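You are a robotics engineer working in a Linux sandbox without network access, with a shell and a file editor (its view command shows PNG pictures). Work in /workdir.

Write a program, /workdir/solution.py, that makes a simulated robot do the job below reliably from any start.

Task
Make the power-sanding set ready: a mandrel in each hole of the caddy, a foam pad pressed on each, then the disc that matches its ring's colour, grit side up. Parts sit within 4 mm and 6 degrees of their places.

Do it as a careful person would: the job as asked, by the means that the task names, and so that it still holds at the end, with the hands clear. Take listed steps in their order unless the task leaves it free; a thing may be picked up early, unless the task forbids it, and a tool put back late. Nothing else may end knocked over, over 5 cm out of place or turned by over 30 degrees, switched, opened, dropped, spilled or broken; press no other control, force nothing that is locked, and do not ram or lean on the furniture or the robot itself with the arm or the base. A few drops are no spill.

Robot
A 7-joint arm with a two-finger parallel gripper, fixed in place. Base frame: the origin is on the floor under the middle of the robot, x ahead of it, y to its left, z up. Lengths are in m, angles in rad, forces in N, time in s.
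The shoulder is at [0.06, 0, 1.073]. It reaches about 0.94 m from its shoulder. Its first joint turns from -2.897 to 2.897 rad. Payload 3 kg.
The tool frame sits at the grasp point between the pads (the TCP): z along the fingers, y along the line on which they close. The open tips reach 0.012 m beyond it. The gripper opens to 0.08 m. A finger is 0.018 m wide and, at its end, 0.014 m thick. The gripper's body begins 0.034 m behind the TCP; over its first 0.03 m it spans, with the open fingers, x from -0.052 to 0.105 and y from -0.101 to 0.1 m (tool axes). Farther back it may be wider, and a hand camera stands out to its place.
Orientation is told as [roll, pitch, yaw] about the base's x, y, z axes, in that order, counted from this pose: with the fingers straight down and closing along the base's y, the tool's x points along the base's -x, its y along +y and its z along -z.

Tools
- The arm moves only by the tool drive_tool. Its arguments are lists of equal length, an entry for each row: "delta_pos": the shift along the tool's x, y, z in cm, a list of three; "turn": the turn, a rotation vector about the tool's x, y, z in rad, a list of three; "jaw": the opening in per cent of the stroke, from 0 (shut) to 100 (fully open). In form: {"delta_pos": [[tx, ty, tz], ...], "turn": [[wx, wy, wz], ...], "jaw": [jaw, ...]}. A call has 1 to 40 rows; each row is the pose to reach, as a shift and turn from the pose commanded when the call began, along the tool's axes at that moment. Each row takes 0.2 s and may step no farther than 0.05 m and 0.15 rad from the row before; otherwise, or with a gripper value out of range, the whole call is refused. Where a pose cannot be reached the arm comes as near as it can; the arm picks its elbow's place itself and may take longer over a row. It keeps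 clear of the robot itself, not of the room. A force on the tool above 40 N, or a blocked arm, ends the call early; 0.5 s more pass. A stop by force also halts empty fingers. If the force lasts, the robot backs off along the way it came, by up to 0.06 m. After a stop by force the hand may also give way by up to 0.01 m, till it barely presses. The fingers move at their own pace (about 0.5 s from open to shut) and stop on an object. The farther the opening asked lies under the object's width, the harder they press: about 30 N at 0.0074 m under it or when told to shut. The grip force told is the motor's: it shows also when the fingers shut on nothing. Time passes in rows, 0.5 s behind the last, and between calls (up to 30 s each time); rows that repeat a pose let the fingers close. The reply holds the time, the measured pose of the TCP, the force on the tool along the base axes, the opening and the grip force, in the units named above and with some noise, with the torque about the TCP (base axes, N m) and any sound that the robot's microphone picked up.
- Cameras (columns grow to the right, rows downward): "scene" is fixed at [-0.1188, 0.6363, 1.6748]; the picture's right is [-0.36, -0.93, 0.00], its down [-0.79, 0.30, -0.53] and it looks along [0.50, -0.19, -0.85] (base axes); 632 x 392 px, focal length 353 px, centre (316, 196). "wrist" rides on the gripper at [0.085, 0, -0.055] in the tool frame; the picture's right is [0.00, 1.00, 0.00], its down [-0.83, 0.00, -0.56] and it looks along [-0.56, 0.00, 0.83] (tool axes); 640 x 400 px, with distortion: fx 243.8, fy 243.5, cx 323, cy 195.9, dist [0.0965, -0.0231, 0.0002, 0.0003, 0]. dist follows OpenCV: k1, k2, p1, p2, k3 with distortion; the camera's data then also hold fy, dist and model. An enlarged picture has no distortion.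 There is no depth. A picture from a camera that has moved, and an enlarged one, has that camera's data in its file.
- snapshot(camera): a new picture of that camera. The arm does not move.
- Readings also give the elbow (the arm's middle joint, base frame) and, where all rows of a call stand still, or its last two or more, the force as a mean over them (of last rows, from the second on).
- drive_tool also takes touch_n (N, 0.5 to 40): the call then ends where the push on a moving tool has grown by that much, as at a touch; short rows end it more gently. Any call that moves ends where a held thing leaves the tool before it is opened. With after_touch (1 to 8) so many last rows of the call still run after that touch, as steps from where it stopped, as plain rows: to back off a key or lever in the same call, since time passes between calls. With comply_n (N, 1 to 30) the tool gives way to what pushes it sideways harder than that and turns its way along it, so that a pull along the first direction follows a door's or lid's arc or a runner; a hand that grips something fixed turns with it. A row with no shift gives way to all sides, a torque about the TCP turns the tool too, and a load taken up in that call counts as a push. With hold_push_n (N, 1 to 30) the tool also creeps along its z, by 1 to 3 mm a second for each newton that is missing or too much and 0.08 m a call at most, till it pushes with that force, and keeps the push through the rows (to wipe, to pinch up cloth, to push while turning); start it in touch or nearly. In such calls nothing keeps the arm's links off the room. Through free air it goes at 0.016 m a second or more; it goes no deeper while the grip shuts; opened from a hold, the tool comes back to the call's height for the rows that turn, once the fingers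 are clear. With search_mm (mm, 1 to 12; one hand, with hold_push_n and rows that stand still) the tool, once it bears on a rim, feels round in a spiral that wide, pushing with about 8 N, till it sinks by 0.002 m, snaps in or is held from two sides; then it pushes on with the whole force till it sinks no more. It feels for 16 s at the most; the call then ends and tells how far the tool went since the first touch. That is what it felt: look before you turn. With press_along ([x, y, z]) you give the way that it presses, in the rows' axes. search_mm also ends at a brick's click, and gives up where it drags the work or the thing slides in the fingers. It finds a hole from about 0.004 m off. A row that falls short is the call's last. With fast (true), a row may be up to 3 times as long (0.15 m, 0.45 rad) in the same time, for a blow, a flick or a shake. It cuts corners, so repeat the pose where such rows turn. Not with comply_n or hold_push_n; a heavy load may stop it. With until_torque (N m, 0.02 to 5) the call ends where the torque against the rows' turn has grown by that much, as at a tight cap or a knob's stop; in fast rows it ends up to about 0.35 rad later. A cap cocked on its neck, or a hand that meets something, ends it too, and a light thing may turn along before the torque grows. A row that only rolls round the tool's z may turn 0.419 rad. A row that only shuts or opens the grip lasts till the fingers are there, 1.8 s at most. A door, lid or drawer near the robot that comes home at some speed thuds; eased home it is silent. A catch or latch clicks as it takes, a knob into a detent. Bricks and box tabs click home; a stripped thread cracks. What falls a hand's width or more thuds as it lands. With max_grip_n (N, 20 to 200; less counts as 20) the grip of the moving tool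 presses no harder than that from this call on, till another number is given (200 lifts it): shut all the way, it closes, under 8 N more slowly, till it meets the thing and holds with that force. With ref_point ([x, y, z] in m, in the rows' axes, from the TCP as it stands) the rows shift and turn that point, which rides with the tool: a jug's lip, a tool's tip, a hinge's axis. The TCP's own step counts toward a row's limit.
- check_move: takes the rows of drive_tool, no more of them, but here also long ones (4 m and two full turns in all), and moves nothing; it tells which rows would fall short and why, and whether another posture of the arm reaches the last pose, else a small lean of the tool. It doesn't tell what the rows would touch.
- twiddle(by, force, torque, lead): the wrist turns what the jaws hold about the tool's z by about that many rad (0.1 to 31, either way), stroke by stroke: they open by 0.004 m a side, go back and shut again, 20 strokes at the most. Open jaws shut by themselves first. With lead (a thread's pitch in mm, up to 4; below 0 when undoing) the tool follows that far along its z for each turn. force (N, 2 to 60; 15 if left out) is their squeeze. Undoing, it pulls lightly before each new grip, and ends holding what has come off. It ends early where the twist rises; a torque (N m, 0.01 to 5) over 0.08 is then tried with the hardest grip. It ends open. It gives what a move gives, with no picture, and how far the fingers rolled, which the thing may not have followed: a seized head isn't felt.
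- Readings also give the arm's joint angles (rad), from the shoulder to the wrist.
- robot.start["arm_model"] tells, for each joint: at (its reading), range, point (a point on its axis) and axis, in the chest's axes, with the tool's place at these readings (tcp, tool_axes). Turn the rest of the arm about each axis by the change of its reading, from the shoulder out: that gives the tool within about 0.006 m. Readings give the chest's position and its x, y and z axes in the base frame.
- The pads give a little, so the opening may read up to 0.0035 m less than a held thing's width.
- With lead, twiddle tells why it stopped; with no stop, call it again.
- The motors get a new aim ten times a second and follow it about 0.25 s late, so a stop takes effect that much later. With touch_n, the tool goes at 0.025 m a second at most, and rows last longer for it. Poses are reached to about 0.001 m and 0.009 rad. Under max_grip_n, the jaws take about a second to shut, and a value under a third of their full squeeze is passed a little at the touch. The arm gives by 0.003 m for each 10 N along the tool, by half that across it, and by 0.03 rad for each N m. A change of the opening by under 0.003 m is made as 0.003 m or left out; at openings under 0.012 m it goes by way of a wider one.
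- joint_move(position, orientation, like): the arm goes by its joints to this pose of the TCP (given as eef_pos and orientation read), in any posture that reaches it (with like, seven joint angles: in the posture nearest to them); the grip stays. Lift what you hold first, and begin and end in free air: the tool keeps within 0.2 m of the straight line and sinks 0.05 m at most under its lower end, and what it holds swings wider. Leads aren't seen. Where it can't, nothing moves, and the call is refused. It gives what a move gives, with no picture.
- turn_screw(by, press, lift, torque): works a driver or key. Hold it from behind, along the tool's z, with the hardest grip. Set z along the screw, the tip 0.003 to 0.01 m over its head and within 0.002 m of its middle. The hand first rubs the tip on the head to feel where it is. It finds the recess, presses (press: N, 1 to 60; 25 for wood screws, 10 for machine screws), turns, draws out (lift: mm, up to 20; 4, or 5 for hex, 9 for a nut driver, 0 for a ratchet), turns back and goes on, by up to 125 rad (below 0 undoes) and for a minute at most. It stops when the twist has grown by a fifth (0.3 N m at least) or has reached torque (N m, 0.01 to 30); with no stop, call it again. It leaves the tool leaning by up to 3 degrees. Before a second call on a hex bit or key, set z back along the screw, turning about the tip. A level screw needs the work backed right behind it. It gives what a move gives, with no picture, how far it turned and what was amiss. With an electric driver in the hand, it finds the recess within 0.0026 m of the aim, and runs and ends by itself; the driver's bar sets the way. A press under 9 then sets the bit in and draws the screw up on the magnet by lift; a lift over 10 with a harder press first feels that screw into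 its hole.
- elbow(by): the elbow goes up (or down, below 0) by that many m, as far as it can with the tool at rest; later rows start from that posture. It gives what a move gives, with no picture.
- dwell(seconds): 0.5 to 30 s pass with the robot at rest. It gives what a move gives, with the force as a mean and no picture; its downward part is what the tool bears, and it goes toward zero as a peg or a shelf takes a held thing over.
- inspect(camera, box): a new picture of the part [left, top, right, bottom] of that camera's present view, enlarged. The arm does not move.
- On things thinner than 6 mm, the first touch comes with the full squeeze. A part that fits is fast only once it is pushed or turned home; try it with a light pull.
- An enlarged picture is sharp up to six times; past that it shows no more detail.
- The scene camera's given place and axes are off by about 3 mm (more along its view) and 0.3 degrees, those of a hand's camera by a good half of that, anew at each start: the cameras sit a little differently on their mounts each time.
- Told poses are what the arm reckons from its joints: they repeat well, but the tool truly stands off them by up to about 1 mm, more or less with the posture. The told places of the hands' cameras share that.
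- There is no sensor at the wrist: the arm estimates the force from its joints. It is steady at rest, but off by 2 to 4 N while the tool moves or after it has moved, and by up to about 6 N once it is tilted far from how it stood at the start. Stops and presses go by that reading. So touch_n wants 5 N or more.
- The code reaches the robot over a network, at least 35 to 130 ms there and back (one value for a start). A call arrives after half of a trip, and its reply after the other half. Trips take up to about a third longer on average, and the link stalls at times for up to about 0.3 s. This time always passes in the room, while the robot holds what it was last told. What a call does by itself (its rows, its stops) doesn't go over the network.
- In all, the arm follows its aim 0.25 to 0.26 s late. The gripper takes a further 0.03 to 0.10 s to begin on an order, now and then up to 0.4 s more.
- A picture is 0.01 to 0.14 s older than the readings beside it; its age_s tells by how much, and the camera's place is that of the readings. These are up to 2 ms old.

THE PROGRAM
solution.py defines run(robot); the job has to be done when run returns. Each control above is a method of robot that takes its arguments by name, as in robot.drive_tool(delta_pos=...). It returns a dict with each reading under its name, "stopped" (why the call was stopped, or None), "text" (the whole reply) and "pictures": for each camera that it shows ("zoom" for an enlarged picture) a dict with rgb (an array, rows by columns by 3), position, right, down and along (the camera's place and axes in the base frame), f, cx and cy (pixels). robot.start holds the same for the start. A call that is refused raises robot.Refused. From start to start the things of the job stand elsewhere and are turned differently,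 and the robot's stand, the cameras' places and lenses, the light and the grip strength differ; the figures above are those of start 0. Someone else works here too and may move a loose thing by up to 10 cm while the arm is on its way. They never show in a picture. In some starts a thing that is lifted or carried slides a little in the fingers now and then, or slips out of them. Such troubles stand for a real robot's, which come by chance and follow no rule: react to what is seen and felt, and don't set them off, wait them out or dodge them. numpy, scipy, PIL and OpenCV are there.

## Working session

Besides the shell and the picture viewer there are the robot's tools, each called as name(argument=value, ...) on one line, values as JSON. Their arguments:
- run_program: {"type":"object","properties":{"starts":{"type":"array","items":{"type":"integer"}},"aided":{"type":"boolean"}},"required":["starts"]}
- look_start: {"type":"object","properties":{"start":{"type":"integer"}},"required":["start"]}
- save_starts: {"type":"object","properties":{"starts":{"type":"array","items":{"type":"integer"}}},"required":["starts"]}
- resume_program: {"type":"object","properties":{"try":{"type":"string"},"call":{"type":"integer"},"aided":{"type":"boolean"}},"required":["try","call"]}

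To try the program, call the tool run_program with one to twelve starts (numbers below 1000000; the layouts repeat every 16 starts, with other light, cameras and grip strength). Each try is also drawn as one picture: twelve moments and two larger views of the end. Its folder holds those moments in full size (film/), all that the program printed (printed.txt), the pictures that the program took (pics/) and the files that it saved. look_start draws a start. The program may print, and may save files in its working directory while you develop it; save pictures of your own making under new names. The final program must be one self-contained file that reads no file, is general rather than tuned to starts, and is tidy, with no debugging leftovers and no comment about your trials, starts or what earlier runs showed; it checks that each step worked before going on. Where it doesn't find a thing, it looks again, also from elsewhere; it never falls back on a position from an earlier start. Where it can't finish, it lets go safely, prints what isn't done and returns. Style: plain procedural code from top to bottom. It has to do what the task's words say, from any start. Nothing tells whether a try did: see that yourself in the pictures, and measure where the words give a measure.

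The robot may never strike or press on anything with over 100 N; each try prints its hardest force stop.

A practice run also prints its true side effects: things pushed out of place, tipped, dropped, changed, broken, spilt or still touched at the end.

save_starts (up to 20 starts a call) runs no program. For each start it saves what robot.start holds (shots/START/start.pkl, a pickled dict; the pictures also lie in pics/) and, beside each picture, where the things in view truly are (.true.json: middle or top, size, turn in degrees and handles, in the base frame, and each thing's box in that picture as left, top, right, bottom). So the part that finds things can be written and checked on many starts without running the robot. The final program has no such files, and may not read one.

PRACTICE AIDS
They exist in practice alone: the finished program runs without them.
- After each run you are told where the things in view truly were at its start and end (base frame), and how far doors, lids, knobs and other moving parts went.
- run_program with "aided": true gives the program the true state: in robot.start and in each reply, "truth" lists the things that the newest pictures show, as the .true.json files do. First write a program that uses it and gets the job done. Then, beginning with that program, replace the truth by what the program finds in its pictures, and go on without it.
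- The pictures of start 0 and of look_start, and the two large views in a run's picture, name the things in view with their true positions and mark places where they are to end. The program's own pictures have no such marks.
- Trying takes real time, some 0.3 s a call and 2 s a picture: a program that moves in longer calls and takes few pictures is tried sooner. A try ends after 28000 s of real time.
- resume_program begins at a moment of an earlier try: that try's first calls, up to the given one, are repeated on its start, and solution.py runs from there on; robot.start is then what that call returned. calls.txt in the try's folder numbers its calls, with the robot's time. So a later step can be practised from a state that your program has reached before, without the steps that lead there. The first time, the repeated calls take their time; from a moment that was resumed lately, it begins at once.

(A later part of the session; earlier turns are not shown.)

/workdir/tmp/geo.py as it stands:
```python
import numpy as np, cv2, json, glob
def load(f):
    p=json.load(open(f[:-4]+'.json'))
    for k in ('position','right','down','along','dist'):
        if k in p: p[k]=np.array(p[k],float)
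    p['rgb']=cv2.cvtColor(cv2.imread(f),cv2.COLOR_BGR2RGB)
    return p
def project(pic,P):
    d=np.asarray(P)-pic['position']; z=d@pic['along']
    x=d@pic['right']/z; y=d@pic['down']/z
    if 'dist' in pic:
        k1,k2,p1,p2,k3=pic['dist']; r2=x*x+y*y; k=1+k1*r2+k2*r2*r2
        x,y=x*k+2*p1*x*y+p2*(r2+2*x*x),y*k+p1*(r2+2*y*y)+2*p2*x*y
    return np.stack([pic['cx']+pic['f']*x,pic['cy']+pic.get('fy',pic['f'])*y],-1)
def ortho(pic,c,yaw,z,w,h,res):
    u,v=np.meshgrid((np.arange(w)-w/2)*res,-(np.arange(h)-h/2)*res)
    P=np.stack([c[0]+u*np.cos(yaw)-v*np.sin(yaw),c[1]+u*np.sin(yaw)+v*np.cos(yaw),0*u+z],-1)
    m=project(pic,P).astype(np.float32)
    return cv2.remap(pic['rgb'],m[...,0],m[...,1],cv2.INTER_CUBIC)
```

```bash
cd /workdir && ls -la . src tmp runs && cat src/a_head.py && cat src/b_see.py
```

```text
.:
total 40
drwxr-xr-x  8 agent agent 4096 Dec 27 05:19 .
drwxr-xr-x 22 root  root  4096 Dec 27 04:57 ..
drwxr-xr-x  2 agent agent 4096 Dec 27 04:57 pics
drwxr-xr-x 25 agent agent 4096 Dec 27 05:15 runs
drwxr-xr-x 18 agent agent 4096 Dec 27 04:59 shots
-rw-r--r--  1 agent agent 3896 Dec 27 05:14 solution.py
drwxr-xr-x  2 agent agent 4096 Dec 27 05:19 src
drwxr-xr-x  3 agent agent 4096 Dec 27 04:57 start0
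drwxr-xr-x  2 agent agent 4096 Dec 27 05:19 tmp

runs:
total 100
drwxr-xr-x 25 agent agent 4096 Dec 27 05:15 .
drwxr-xr-x  8 agent agent 4096 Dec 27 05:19 ..
drwxr-xr-x  3 agent agent 4096 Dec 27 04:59 002_start1
drwxr-xr-x  4 agent agent 4096 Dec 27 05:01 003_start0
drwxr-xr-x  4 agent agent 4096 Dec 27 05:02 004_start8
drwxr-xr-x  4 agent agent 4096 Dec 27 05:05 005_start0
drwxr-xr-x  4 agent agent 4096 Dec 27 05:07 006_start0
drwxr-xr-x  4 agent agent 4096 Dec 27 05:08 007_start0
drwxr-xr-x  4 agent agent 4096 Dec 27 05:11 008_start0
drwxr-xr-x  4 agent agent 4096 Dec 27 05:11 008_start1
drwxr-xr-x  4 agent agent 4096 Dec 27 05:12 008_start2
drwxr-xr-x  4 agent agent 4096 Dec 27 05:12 008_start3
drwxr-xr-x  4 agent agent 4096 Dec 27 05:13 009_start10
drwxr-xr-x  4 agent agent 4096 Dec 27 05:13 009_start11
drwxr-xr-x  4 agent agent 4096 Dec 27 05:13 009_start12
drwxr-xr-x  4 agent agent 4096 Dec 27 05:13 009_start13
drwxr-xr-x  4 agent agent 4096 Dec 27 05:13 009_start14
drwxr-xr-x  4 agent agent 4096 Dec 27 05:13 009_start15
drwxr-xr-x  4 agent agent 4096 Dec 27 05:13 009_start4
drwxr-xr-x  4 agent agent 4096 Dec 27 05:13 009_start5
drwxr-xr-x  4 agent agent 4096 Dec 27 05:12 009_start6
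drwxr-xr-x  4 agent agent 4096 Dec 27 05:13 009_start7
drwxr-xr-x  4 agent agent 4096 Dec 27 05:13 009_start8
drwxr-xr-x  4 agent agent 4096 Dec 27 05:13 009_start9
drwxr-xr-x  4 agent agent 4096 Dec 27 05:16 010_start0

src:
total 28
drwxr-xr-x 2 agent agent  4096 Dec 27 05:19 .
drwxr-xr-x 8 agent agent  4096 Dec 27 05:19 ..
-rw-r--r-- 1 agent agent  1212 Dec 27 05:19 a_head.py
-rw-r--r-- 1 agent agent 13499 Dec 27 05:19 b_see.py

tmp:
total 9232
drwxr-xr-x 2 agent agent    4096 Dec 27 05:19 .
drwxr-xr-x 8 agent agent    4096 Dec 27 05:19 ..
-rw-r--r-- 1 agent agent 3087540 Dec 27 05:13 a.png
-rw-r--r-- 1 agent agent    2168 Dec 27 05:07 base.py
-rw-r--r-- 1 agent agent    1675 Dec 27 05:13 col.py
-rw-r--r-- 1 agent agent     914 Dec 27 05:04 geo.py
-rw-r--r-- 1 agent agent     567 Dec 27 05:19 lib.py
-rw-r--r-- 1 agent agent 3229202 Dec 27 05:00 m0.png
-rw-r--r-- 1 agent agent 3095445 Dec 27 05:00 m1.png
-rw-r--r-- 1 agent agent     636 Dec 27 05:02 mo.py
-rw-r--r-- 1 agent agent     652 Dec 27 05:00 mont.py
-rw-r--r-- 1 agent agent     788 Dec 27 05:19 t1.py
"""Makes the power-sanding set ready: six mandrels, then six foam pads, then six discs.

Every part is found in the pictures, measured by fitting its rims to the edges in a close look,
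measured again in the hand, and checked once more where it was put.
"""
from types import SimpleNamespace as Record

import cv2
import numpy as np
from scipy.optimize import linear_sum_assignment
from scipy.spatial.transform import Rotation

UP = np.array([0.0, 0.0, 1.0])

# The parts: radius and depth under the top face of each circle of their outline.
PROFILE = {
    "mandrel": [(0.025, 0.0), (0.025, 0.009), (0.008, 0.015), (0.008, 0.023)],
    "pad": [(0.025, 0.0), (0.025, 0.012)],
    "disc": [(0.026, 0.0), (0.026, 0.005)],
}
MANDREL_LENGTH = 0.047
SHANK_RADIUS = 0.003
HUES = {"red": 3, "yellow": 46, "green": 135, "blue": 215, "purple": 275}
COLOURS = [*HUES, "white"]

# The caddy, about the middle of its six holes, and the things around it.
HOLES = np.array([[x, y, 0.0] for y in (0.046, -0.046) for x in (-0.08, 0.0, 0.08)])
RING_RADIUS = 0.034
CADDY_HALF = (0.125, 0.095)
CADDY_SHIFT = 0.008
CADDY_HEIGHT = 0.036
TRAY_HEIGHT = 0.009
RACK_HEIGHT = 0.033
CARD_WIDTH, CARD_HEIGHT, CARD_LEAN = 0.42, 0.27, 0.125


# ---------------------------------------------------------------- geometry

def unit(v):
    return v / np.linalg.norm(v, axis=-1, keepdims=True)


def turn(rotvec):
    return Rotation.from_rotvec(rotvec).as_matrix()


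def heading(angle):
    return np.array([np.cos(angle), np.sin(angle), 0.0])


def angle_between(a, b):
    return float(np.arccos(np.clip(a @ b, -1, 1)))


def swing(axis):
    """The rotation vector of the shortest turn that takes the vertical to this axis."""
    side = np.cross(UP, axis)
    size = np.linalg.norm(side)
    return angle_between(UP, axis) * (side / size if size > 1e-9 else heading(0))


def spokes(axis, count):
    """Unit vectors evenly around an axis."""
    angles = (np.arange(count) + 0.5) * 2 * np.pi / count
    return np.stack([np.cos(angles), np.sin(angles), 0 * angles], 1) @ turn(swing(axis)).T


def box_corners(low, high):
    return np.array([[x, y, z] for x in (low[0], high[0]) for y in (low[1], high[1]) for z in (low[2], high[2])])


def part_points(kind, top, axis, count=24):
    """Points over the surface of a part."""
    around = spokes(axis, count)
    circles = PROFILE[kind] + [(0.017, 0.0), (0.008, 0.0)]
    if kind == "mandrel":
        circles = circles + [(SHANK_RADIUS, depth) for depth in np.linspace(0.029, MANDREL_LENGTH, 4)]
    return np.vstack([top - depth * axis + radius * around for radius, depth in circles])


# ---------------------------------------------------------------- pictures

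def make_view(picture, gain=1.0, mount=np.zeros(6)):
    """A picture with its colours balanced and its camera's place corrected."""
    axes = np.array([picture["right"], picture["down"], picture["along"]], float)
    rgb = cv2.GaussianBlur(picture["rgb"].astype(np.float32), (0, 0), 0.9) * np.float32(gain) / 255
    mix = np.float32([[1 / 3, 1 / 3, 1 / 3], [1.3, -1.3, 0], [0.6, 0.6, -1.2]])
    return Record(eye=np.array(picture["position"]) + mount[:3] @ axes, axes=turn(mount[3:]) @ axes,
                  focal=np.array([picture["f"], picture.get("fy", picture["f"])]),
                  centre=np.array([picture["cx"], picture["cy"]]) - 0.5,
                  dist=picture.get("dist", np.zeros(5)), rgb=rgb, tones=rgb @ mix.T,
                  clear=np.ones(rgb.shape[:2], np.uint8))


def project(view, points):
    """Pixel positions of points; those behind the camera land far outside the picture."""
    local = (points - view.eye) @ view.axes.T
    flat = local[..., :2] / np.maximum(local[..., 2:], 0.005)
    r2 = np.minimum((flat ** 2).sum(-1, keepdims=True), 3.0)
    k1, k2, _, _, k3 = view.dist
    return view.centre + view.focal * flat * (1 + r2 * (k1 + r2 * (k2 + r2 * k3)))


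def sample(image, pixels):
    """The image's values at a 2-d array of pixel positions, zero outside it."""
    return cv2.remap(image, np.float32(pixels), None, cv2.INTER_LINEAR)


def is_clear(view, pixels):
    height, width = view.clear.shape
    inside = ((pixels > 2) & (pixels < [width - 3, height - 3])).all(-1)
    return inside & (sample(view.clear, pixels.reshape(-1, *pixels.shape[-2:])).reshape(inside.shape) > 0)


def hide(view, points):
    """Marks the outline of these points as showing nothing of interest."""
    pixels = np.clip(project(view, points), -5000, 5000)
    cv2.fillConvexPoly(view.clear, cv2.convexHull(np.int32(pixels.round())), 0)


def level_grid(centre, half, step):
    """A square of points on the level plane through centre, indexed by [y, x]."""
    span = np.arange(-half, half + step / 2, step)
    x, y = np.meshgrid(span, span)
    return np.stack([x, y, 0 * x], -1) + centre


def from_above(view, grid):
    """The picture laid on a level grid: its colours and where it shows anything."""
    pixels = project(view, grid)
    return sample(view.rgb, pixels), is_clear(view, pixels)


def at_height(view, point, height):
    """Where the line of sight to a point meets a level plane."""
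    return view.eye + (point - view.eye) * (height - view.eye[2]) / (point[2] - view.eye[2])


def disk(radius):
    return cv2.getStructuringElement(cv2.MORPH_ELLIPSE, (2 * int(radius) + 1,) * 2)


def tidy(mask, operation, radius):
    return cv2.morphologyEx(np.uint8(mask), operation, disk(radius)) > 0


def hue_gap(hue, other):
    return np.abs((hue - other + 180) % 360 - 180)


def median_colour(view, points):
    """Hue, saturation and value that the picture shows at these points."""
    pixels = project(view, points)[None]
    rgb = np.median(sample(view.rgb, pixels)[0], axis=0)
    return cv2.cvtColor(np.float32([[rgb]]), cv2.COLOR_RGB2HSV)[0, 0]


# ---------------------------------------------------------------- fitting models to edges

def nearest_edges(view, pixels, normals, reach):
    """For each pixel, the distance along its normal to the best edge within reach, and its contrast."""
    steps = np.arange(-int(reach) - 3, int(reach) + 4)
    across = normals[:, ::-1] * [1, -1]
    lines = pixels[:, None] + steps[None, :, None] * normals[:, None]
    profile = sum(sample(view.tones, lines + side * across[:, None]) for side in (-1.5, 0, 1.5)) / 3
    slope = np.linalg.norm(profile[:, 2:] - profile[:, :-2], axis=2)
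    before, here, after = slope[:, :-2], slope[:, 1:-1], slope[:, 2:]
    contrast = here / (profile[:, 2:-2, 0] + 0.08) * ((here >= before) & (here > after))
    contrast *= is_clear(view, lines[:, 2:-2])
    steps = steps[2:-2]
    best = np.argmax(contrast / (contrast + 0.2) * np.exp(-0.7 * (steps / reach) ** 2), axis=1)
    rows = np.arange(len(best))
    bend = np.minimum(before - 2 * here + after, -1e-9)[rows, best]
    return steps[best] + np.clip(0.5 * (before - after)[rows, best] / bend, -1, 1), contrast[rows, best]


def fit_edges(views, model, start, spread, reaches):
    """Moves a model's parameters until its edges lie on those of the pictures.

    model(parameters, view) gives points on its edges, their directions and their weights (0 if hidden).
    spread is how far each parameter is expected from start; reaches are the search widths in metres.
    Returns the parameters and the share of the edges that was found.
    """
    values, spread = np.array(start, float), np.array(spread, float)
    share = 0.0
    for reach in reaches:
        slopes, gaps, trust, scales, found, total = [], [], [], [], 0.0, 0.0
        for view in views:
            points, directions, weights = model(values, view)
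            pixels = project(view, points)
            use = (weights > 0) & is_clear(view, pixels[None])[0]
            if use.sum() < 8:
                continue
            pixels = pixels[use]
            normals = unit(project(view, (points + 1e-4 * directions)[use]) - pixels)[:, ::-1] * [1, -1]
            size = view.focal[0] / max(np.median((points[use] - view.eye) @ view.axes[2]), 0.02)
            width = max(reach * size, 2.0)
            gap, contrast = nearest_edges(view, pixels, normals, width)
            shifted = [project(view, model(values + step, view)[0][use]) for step in np.diag(spread * 1e-3)]
            slopes.append(np.stack([((s - pixels) * normals).sum(1) * 1e3 for s in shifted], 1))
            sure = np.clip((contrast - 0.02) / 0.04, 0, 1)
            gaps.append(gap)
            trust.append(weights[use] * sure)
            scales.append(np.full(len(gap), 0.2 + width / 5))
            found += (weights[use] * sure * np.clip(2 - np.abs(gap) / max(0.8, 0.0002 * size), 0, 1)).sum()
            total += weights[use].sum()
        if not slopes:
            return values, 0.0
        slopes, gaps, trust, scales = map(np.concatenate, (slopes, gaps, trust, scales))
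        share = found / max(total, 30)
        step = np.zeros(len(values))
        for looseness in (3, 1.5, 1, 1):
            weights = trust / (1 + ((gaps - slopes @ step) / (scales * looseness)) ** 2) ** 2 / (2 * scales) ** 2
            step = np.linalg.solve(slopes.T @ (weights[:, None] * slopes) + np.eye(len(values)),
                                   slopes.T @ (weights * gaps) - (values - start) / spread)
        values = values + step * spread
    return values, share


def part_edges(kind, top, axis, around, eye):
    """A part's circular edges as seen from eye: its outline counts fully, edges within it less."""
    profile = np.array([(0.0, 0.0), *PROFILE[kind], (0.0, PROFILE[kind][-1][1])])
    along = np.cross(axis, around)
    points, weights = [], []
    for index in {1, 2, len(profile) - 2}:
        rim = top - profile[index, 1] * axis + profile[index, 0] * around
        sight = eye - rim
        outward, upward = (sight * around).sum(1), sight @ axis
        facing = sum(np.int32(down * outward + out * upward > 0) for out, down in np.diff(profile[index - 1:index + 2], axis=0))
        weight = np.choose(facing, [0.0, 1.0, 0.3])
        if index > 2:
            crossing = rim + sight * ((profile[index, 1] - profile[2, 1]) / np.maximum(upward, 1e-6))[:, None]
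            beside = np.linalg.norm(np.cross(crossing - top, axis), axis=1) > profile[2, 0] + 0.001
            weight = weight * beside * 0.4
        points.append(rim)
        weights.append(weight)
    return np.vstack(points), np.vstack([along] * len(points)), np.concatenate(weights)


def fit_part(views, kind, top, axis, reach=0.006, spread=(0.01, 0.01, 0.1), squeeze=None):
    """Fits a part's pose. spread: sideways, in height and in tilt. squeeze: direction and width of a grip."""
    frame = turn(swing(axis))
    around = spokes(axis, 72)
    middle = PROFILE[kind][1][1] / 2

    def pose(values):
        tilt = turn(frame[:, :2] @ values[3:5])
        return values[:3] + middle * (tilt @ axis), tilt

    def model(values, view):
        place, tilt = pose(values)
        stretch = np.eye(3)
        if squeeze:
            stretch = stretch + np.outer(squeeze[0], squeeze[0]) * (values[5] / PROFILE[kind][0][0] / 2 - 1)
        eye = place + np.linalg.solve(stretch, view.eye - place)
        points, directions, weights = part_edges(kind, place, tilt @ axis, around @ tilt.T, eye)
        return place + (points - place) @ stretch, directions @ stretch, weights

    start = [*(top - middle * axis), 0, 0] + ([squeeze[1]] if squeeze else [])
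    spreads = [spread[0], spread[0], spread[1], spread[2], spread[2]] + ([0.0005] if squeeze else [])
    reaches = [*np.geomspace(reach, 0.0006, 6), 0.0005, 0.0005]
    values, share = fit_edges(views, model, start, spreads, reaches)
    place, tilt = pose(values)
    return Record(kind=kind, top=place, axis=tilt @ axis, share=share, values=values)


def hole_places(pose):
    """The holes of a caddy whose pose is x, y, z and yaw."""
    return HOLES @ turn(pose[3] * UP).T + pose[:3]


def ring_edges(middles):
    around = spokes(UP, 48)
    points = np.vstack([middle + RING_RADIUS * around for middle in middles])
    return points, np.vstack([np.cross(UP, around)] * len(middles)), np.ones(len(points))


def fit_caddy(views, pose, reach=0.012, height_spread=0.02):
    return fit_edges(views, lambda values, view: ring_edges(hole_places(values)), pose,
                     [0.02, 0.02, height_spread, 0.1], np.geomspace(reach, 0.0006, 8))


def fit_mount(views, pose):
    """Finds the caddy's pose together with how the hand's camera sits on its mount."""
    def model(values, view):
        points, directions, weights = ring_edges(hole_places(values))
        local = ((points - view.eye) @ view.axes.T - values[4:7]) @ turn(values[7:]).T
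        return view.eye + local @ view.axes, directions, weights

    values, share = fit_edges(views, model, [*pose, *np.zeros(6)], [0.02] * 3 + [0.1] + [0.002] * 3 + [0.003] * 3,
                              np.geomspace(0.008, 0.0005, 9))
    return values[:4], values[4:], share


def search_caddy(view, centre, half, heights):
    """Looks for the pattern of six rings on level planes. Returns the best pose and its share of edges."""
    step = 0.003
    offsets = level_grid(np.zeros(3), RING_RADIUS + 3 * step, step)
    ring = np.exp(-0.5 * ((np.linalg.norm(offsets, axis=2) - RING_RADIUS) / (0.7 * step)) ** 2)
    double = 2 * np.arctan2(offsets[..., 1], offsets[..., 0])
    yaws = np.radians(np.arange(0, 180, 2))
    patterns = np.array([hole_places(np.array([0, 0, 0, yaw])) for yaw in yaws])
    guesses = []
    for height in heights:
        grid = level_grid(np.array([*centre[:2], height]), half, step)
        tones = sample(view.tones, project(view, grid))
        gx, gy = cv2.Sobel(tones, -1, 1, 0) / 8, cv2.Sobel(tones, -1, 0, 1) / 8
        power = (gx ** 2 + gy ** 2).sum(2) + (0.04 * (tones[..., 0] + 0.1)) ** 2
        response = (cv2.filter2D((gx ** 2 - gy ** 2).sum(2) / power, -1, ring * np.cos(double))
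                    + cv2.filter2D(2 * (gx * gy).sum(2) / power, -1, ring * np.sin(double))) / np.float32(ring.sum())
        near = cv2.dilate(response, disk(1))
        peaks = np.flatnonzero(response == cv2.dilate(response, disk(8)))
        peaks = grid.reshape(-1, 3)[peaks[np.argsort(-response.flat[peaks])[:8]]]
        middles = (peaks[:, None, None] - patterns[None]).reshape(-1, 3)
        turns = np.broadcast_to(np.arange(len(yaws))[None, :, None], (len(peaks), len(yaws), 6)).ravel()
        scores = sample(near, (middles[:, None] + patterns[turns] - grid[0, 0])[..., :2] / step).mean(1)
        best = np.argmax(scores)
        guesses.append((scores[best], [*middles[best], yaws[turns[best]]]))
    fits = [fit_caddy([view], pose, 0.008) for _, pose in sorted(guesses, reverse=True)[:3]]
    return max(fits, key=lambda fit: fit[1])
```

```bash
cd /workdir && cat tmp/lib.py tmp/base.py tmp/mo.py tmp/t1.py && nproc && free -g
```

```text
import sys,glob,json,pickle,time
exec(''.join(open(f).read() for f in sorted(glob.glob('/workdir/src/[a-y]_*.py'))))
from geo import load
def truths():
    for f in sorted(glob.glob('/workdir/runs/00[89]_*/truth.json'),key=lambda f:int(f.split('start')[1].split('/')[0])):
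        yield f[:-10],json.load(open(f))['things']
def true_pose(T):
    c=[t for t in T if t['name']=='mandrel caddy'][0]; y=np.radians(c['yaw'])
    return np.array([*(np.array(c['centre'])+0.008*heading(y+np.pi/2)+[0,0,.018]),y])
np.set_printoptions(precision=2,suppress=True,linewidth=170)
import numpy as np, cv2, pickle
from scipy.spatial.transform import Rotation as Rot
R0=np.diag([-1.,1.,-1.])
def rot_of(o): return Rot.from_euler('xyz',o).as_matrix()@R0
def down(yaw): return rot_of([0,0,yaw])
class Arm:
    def __init__(s,robot):
        s.r=robot; s.last=robot.start; s.jaw=100
        s.sync()
    def sync(s):
        s.p=np.array(s.last['eef_pos'],float); s.R=rot_of(s.last['orientation'])
    def go(s,p,R=None,jaw=None,step=0.045,astep=0.14,hold=0,**kw):
        p=np.array(p,float); R=s.R if R is None else R
        if jaw is not None: s.jaw=jaw
        while True:
            d=s.R.T@(p-s.p); w=Rot.from_matrix(s.R.T@R).as_rotvec()
            n=max(1,int(np.ceil(max(np.linalg.norm(d)/step,np.linalg.norm(w)/astep))))
            m=min(n,40-hold)
            f=[(i+1)/n for i in range(m)]+[m/n]*hold
            s.last=s.r.drive_tool(delta_pos=[list(map(float,d*100*a)) for a in f],turn=[list(map(float,w*a)) for a in f],jaw=[float(s.jaw)]*len(f),**kw)
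            if s.last['stopped']:
                s.sync(); return s.last
            s.p=s.p+s.R@d*f[-1]; s.R=s.R@Rot.from_rotvec(w*f[-1]).as_matrix()
            if m==n: return s.last
def zoom_at(robot,cam,P,size,pic):
    d=np.array(P)-pic['position']; z=d@pic['along']
    x=d@pic['right']/z; y=d@pic['down']/z
    if 'dist' in pic:
        r2=x*x+y*y; k=1+pic['dist'][0]*r2+pic['dist'][1]*r2*r2; x*=k;y*=k
    u=pic['cx']+pic['f']*x; v=pic['cy']+pic['f']*y
    w=size*pic['f']/z/2; h=w*0.62
    H,W=pic['rgb'].shape[:2]
    return robot.inspect(camera=cam,box=[max(0,int(u-w)),max(0,int(v-h)),min(W,int(u+w)),min(H,int(v+h))])
def show(tag,r):
    print(tag,r['eef_pos'],r['orientation'][:2],'F',r.get('mean force',r['force']),'w',r['gripper_width'],r['gripper_force'],(r['stopped'] or '')[:60],[ (k,r[k]) for k in r if 'sound' in k or 'hear' in k or 'went' in k])
def near(r,p,d=0.04):
    for t in r['truth']:
        if np.linalg.norm(np.array(t['centre'])[:2]-np.array(p)[:2])<d: print('    ',t['name'],t['centre'],t['tilt'],t['foot_top_z'])
def look(robot,P,size=0.14):
    r=robot.snapshot(camera='wrist'); near(r,P)
    zoom_at(robot,'wrist',P,size,r['pictures']['wrist'])
import cv2,glob,numpy as np,sys,os
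# usage: mo.py rundir first last [cols]
d=sys.argv[1]
if not os.path.isdir(d): d=sorted(glob.glob(f'/workdir/runs/{d}*'))[-1]
fs=sorted(glob.glob(d+'/pics/*.png'))
fs=fs[int(sys.argv[2]):int(sys.argv[3])]
c=int(sys.argv[4]) if len(sys.argv)>4 else 3
w=1920//c; h=w*400//640
ims=[]
for f in fs:
    im=cv2.resize(cv2.imread(f),(w,h),interpolation=cv2.INTER_AREA); cv2.putText(im,os.path.basename(f)[:-4],(3,15),0,0.5,(0,255,255),1); ims.append(im)
while len(ims)%c: ims.append(ims[0]*0)
cv2.imwrite('/workdir/tmp/a.png',np.vstack([np.hstack(ims[i:i+c]) for i in range(0,len(ims),c)]))
print(d,len(fs))
from lib import *
for i in range(16):
    s=pickle.load(open(f'../shots/{i}/start.pkl','rb')); T=json.load(open(f'../shots/{i}/pics/000_scene.true.json'))['things']
    t0=time.time(); out=[]
    for cam in ('scene','wrist'):
        v=make_view(s['pictures'][cam])
        pose,sh=search_caddy(v,np.array([0.45,0.1,0]),0.75,np.arange(0.66,0.92,0.03))
        e=pose-true_pose(T); e[3]=(e[3]+np.pi/2)%np.pi-np.pi/2
        out.append('%s %.2f'%(e*[1e3,1e3,1e3,57.3],sh))
    print(i,*out,'%.1fs'%(time.time()-t0))
for d,T in truths():
    fs=sorted(glob.glob(d+'pics/*wrist.png'))[4:9]
    vs=[make_view(load(f)) for f in fs]
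    pose,m,sh=fit_mount(vs,true_pose(T)+[.002,-.002,.002,0.01])
    print(d[-8:],(pose-true_pose(T))*[1e3,1e3,1e3,57.3],m*[1e3,1e3,1e3,57.3,57.3,57.3],'%.2f'%sh)
2
               total        used        free      shared  buff/cache   available
Mem:               3           0           3           0           0           3
Swap:              0           0           0
```

View /workdir/start0/pics/000_scene.png

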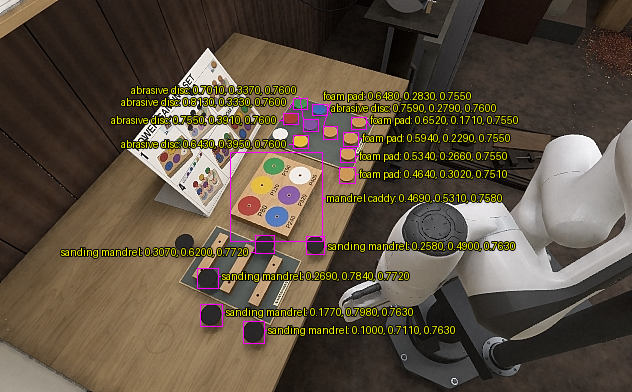

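```bash
cd /workdir && cat tmp/geo.py && cat solution.py | head -70 && python3 tmp/mo.py 009_start9 0 12 3 && head -c 1500 runs/009_start9/truth.json
```

```text
import numpy as np, cv2, json, glob
def load(f):
    p=json.load(open(f[:-4]+'.json'))
    for k in ('position','right','down','along','dist'):
        if k in p: p[k]=np.array(p[k],float)
    p['rgb']=cv2.cvtColor(cv2.imread(f),cv2.COLOR_BGR2RGB)
    return p
def project(pic,P):
    d=np.asarray(P)-pic['position']; z=d@pic['along']
    x=d@pic['right']/z; y=d@pic['down']/z
    if 'dist' in pic:
        k1,k2,p1,p2,k3=pic['dist']; r2=x*x+y*y; k=1+k1*r2+k2*r2*r2
        x,y=x*k+2*p1*x*y+p2*(r2+2*x*x),y*k+p1*(r2+2*y*y)+2*p2*x*y
    return np.stack([pic['cx']+pic['f']*x,pic['cy']+pic.get('fy',pic['f'])*y],-1)
def ortho(pic,c,yaw,z,w,h,res):
    u,v=np.meshgrid((np.arange(w)-w/2)*res,-(np.arange(h)-h/2)*res)
    P=np.stack([c[0]+u*np.cos(yaw)-v*np.sin(yaw),c[1]+u*np.sin(yaw)+v*np.cos(yaw),0*u+z],-1)
    m=project(pic,P).astype(np.float32)
    return cv2.remap(pic['rgb'],m[...,0],m[...,1],cv2.INTER_CUBIC)
import numpy as np, cv2, pickle
from scipy.spatial.transform import Rotation as Rot
R0=np.diag([-1.,1.,-1.])
def rot_of(o): return Rot.from_euler('xyz',o).as_matrix()@R0
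def down(yaw): return rot_of([0,0,yaw])
class Arm:
    def __init__(s,robot):
        s.r=robot; s.last=robot.start; s.jaw=100
        s.sync()
    def sync(s):
        s.p=np.array(s.last['eef_pos'],float); s.R=rot_of(s.last['orientation'])
    def go(s,p,R=None,jaw=None,step=0.045,astep=0.14,hold=0,**kw):
        p=np.array(p,float); R=s.R if R is None else R
        if jaw is not None: s.jaw=jaw
        while True:
            d=s.R.T@(p-s.p); w=Rot.from_matrix(s.R.T@R).as_rotvec()
            n=max(1,int(np.ceil(max(np.linalg.norm(d)/step,np.linalg.norm(w)/astep))))
            m=min(n,40-hold)
            f=[(i+1)/n for i in range(m)]+[m/n]*hold
            s.last=s.r.drive_tool(delta_pos=[list(map(float,d*100*a)) for a in f],turn=[list(map(float,w*a)) for a in f],jaw=[float(s.jaw)]*len(f),**kw)
            if s.last['stopped']:
                s.sync(); return s.last
            s.p=s.p+s.R@d*f[-1]; s.R=s.R@Rot.from_rotvec(w*f[-1]).as_matrix()
            if m==n: return s.last
def zoom_at(robot,cam,P,size,pic):
    d=np.array(P)-pic['position']; z=d@pic['along']
    x=d@pic['right']/z; y=d@pic['down']/z
    if 'dist' in pic:
        r2=x*x+y*y; k=1+pic['dist'][0]*r2+pic['dist'][1]*r2*r2; x*=k;y*=k
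    u=pic['cx']+pic['f']*x; v=pic['cy']+pic['f']*y
    w=size*pic['f']/z/2; h=w*0.62
    H,W=pic['rgb'].shape[:2]
    return robot.inspect(camera=cam,box=[max(0,int(u-w)),max(0,int(v-h)),min(W,int(u+w)),min(H,int(v+h))])
def show(tag,r):
    print(tag,r['eef_pos'],r['orientation'][:2],'F',r.get('mean force',r['force']),'w',r['gripper_width'],r['gripper_force'],(r['stopped'] or '')[:60],[ (k,r[k]) for k in r if 'sound' in k or 'hear' in k or 'went' in k])
def near(r,p,d=0.04):
    for t in r['truth']:
        if np.linalg.norm(np.array(t['centre'])[:2]-np.array(p)[:2])<d: print('    ',t['name'],t['centre'],t['tilt'],t['foot_top_z'])
def look(robot,P,size=0.14):
    r=robot.snapshot(camera='wrist'); near(r,P)
    zoom_at(robot,'wrist',P,size,r['pictures']['wrist'])
def run(robot):
    a=Arm(robot)
    Z=np.array([0,0,1.])
    c=np.array([0.469,0.531,0.776]); y=np.radians(-45); ex=np.array([np.cos(y),np.sin(y),0]); ey=np.cross(Z,ex)
    H=c-0.08*ex-0.038*ey
    R=down(np.radians(45))
    m=np.array([0.258,0.49,0.787])
    for k in range(3):
        a.go(m+0.07*Z,R,jaw=85)
        a.go(m+0.001*Z,step=0.02,hold=5)
        r=robot.snapshot(camera='scene')
        t=min([t['centre'] for t in r['truth'] if 'sanding mandrel' in t['name']],key=lambda q:np.linalg.norm(q-m))
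        if np.linalg.norm((t-m)[:2])<0.003: break
        a.go(m+0.07*Z); m[:2]=t[:2]
    show('close',a.go(a.p,jaw=30,hold=3))
    a.go(m+0.09*Z); a.go(H+0.075*Z)
    out=[]
    for e in (ex,ey):
      for d in (0,-0.5,-1,-1.5,-2,0.5,1,1.5,2):
        P=H+e*d*1e-3
        r0=a.go(P+0.052*Z,hold=2)
        r=a.go(P+0.044*Z,step=0.004,hold=2)
        o=np.array(r0['eef_pos'])-H; o2=np.array(r['eef_pos'])-H
        print('%.1f: at %.1f %.1f -> %.1f %.1f z %.1f F %.1f'%(d,o@ex*1e3,o@ey*1e3,o2@ex*1e3,o2@ey*1e3,o2[2]*1e3,r['mean force'][2]-r0['mean force'][2]))
        a.go(P+0.052*Z)
    look(robot,H+0.01*Z)
    a.go(H+0.003*ex+0.049*Z,hold=2)
    r=a.go(a.p,hold=4,hold_push_n=8,search_mm=5); show('search',r); print(r['text'].split('chest axes')[1]); a.sync(); look(robot,H+0.01*Z)
    a.go(H+0.024*Z,touch_n=6)
/workdir/runs/009_start9 12
{"things": [{"name": "mandrel caddy", "centre": [0.49, 0.395, 0.758], "size": [0.25, 0.19, 0.036], "yaw": -44.0, "tilt": 0, "foot_top_z": [0.74, 0.776]}, {"name": "sanding mandrel", "centre": [0.181, 0.598, 0.772], "size": [0.05, 0.05, 0.047], "yaw": -33.0, "tilt": 0, "foot_top_z": [0.749, 0.796]}, {"name": "foam pad", "centre": [0.562, 0.195, 0.755], "size": [0.05, 0.05, 0.012], "yaw": 172.0, "tilt": 0, "foot_top_z": [0.749, 0.761]}, {"name": "abrasive disc", "centre": [0.79, 0.285, 0.76], "size": [0.052, 0.052, 0.005], "yaw": -45.0, "tilt": 0, "foot_top_z": [0.758, 0.763]}, {"name": "sanding mandrel", "centre": [0.261, 0.42, 0.763], "size": [0.05, 0.05, 0.047], "yaw": 9.0, "tilt": 0, "foot_top_z": [0.74, 0.787]}, {"name": "foam pad", "centre": [0.634, 0.138, 0.755], "size": [0.05, 0.05, 0.012], "yaw": 20.0, "tilt": 0, "foot_top_z": [0.749, 0.761]}, {"name": "abrasive disc", "centre": [0.679, 0.289, 0.76], "size": [0.052, 0.052, 0.005], "yaw":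 -45.0, "tilt": 0, "foot_top_z": [0.758, 0.763]}, {"name": "foam pad", "centre": [0.693, 0.014, 0.755], "size": [0.05, 0.05, 0.012], "yaw": 177.0, "tilt": 0, "foot_top_z": [0.749, 0.761]}, {"name": "abrasive disc", "centre": [0.848, 0.227, 0.76], "size": [0.052, 0.052, 0.005], "yaw": -45.0, "tilt": 0, "foot_top_z": [0.758, 0.763]}, {"name": "sanding mandrel", "centre": [0.385, 0.54, 0.772], "size": [0.05, 0.05, 0.047], "yaw": 41.0, "tilt": 0, "foot_top_z": [0.749, 0.796]}, {"name": "foam pad", "centre": [0.625, 0.235, 0.755], "size": [0
```

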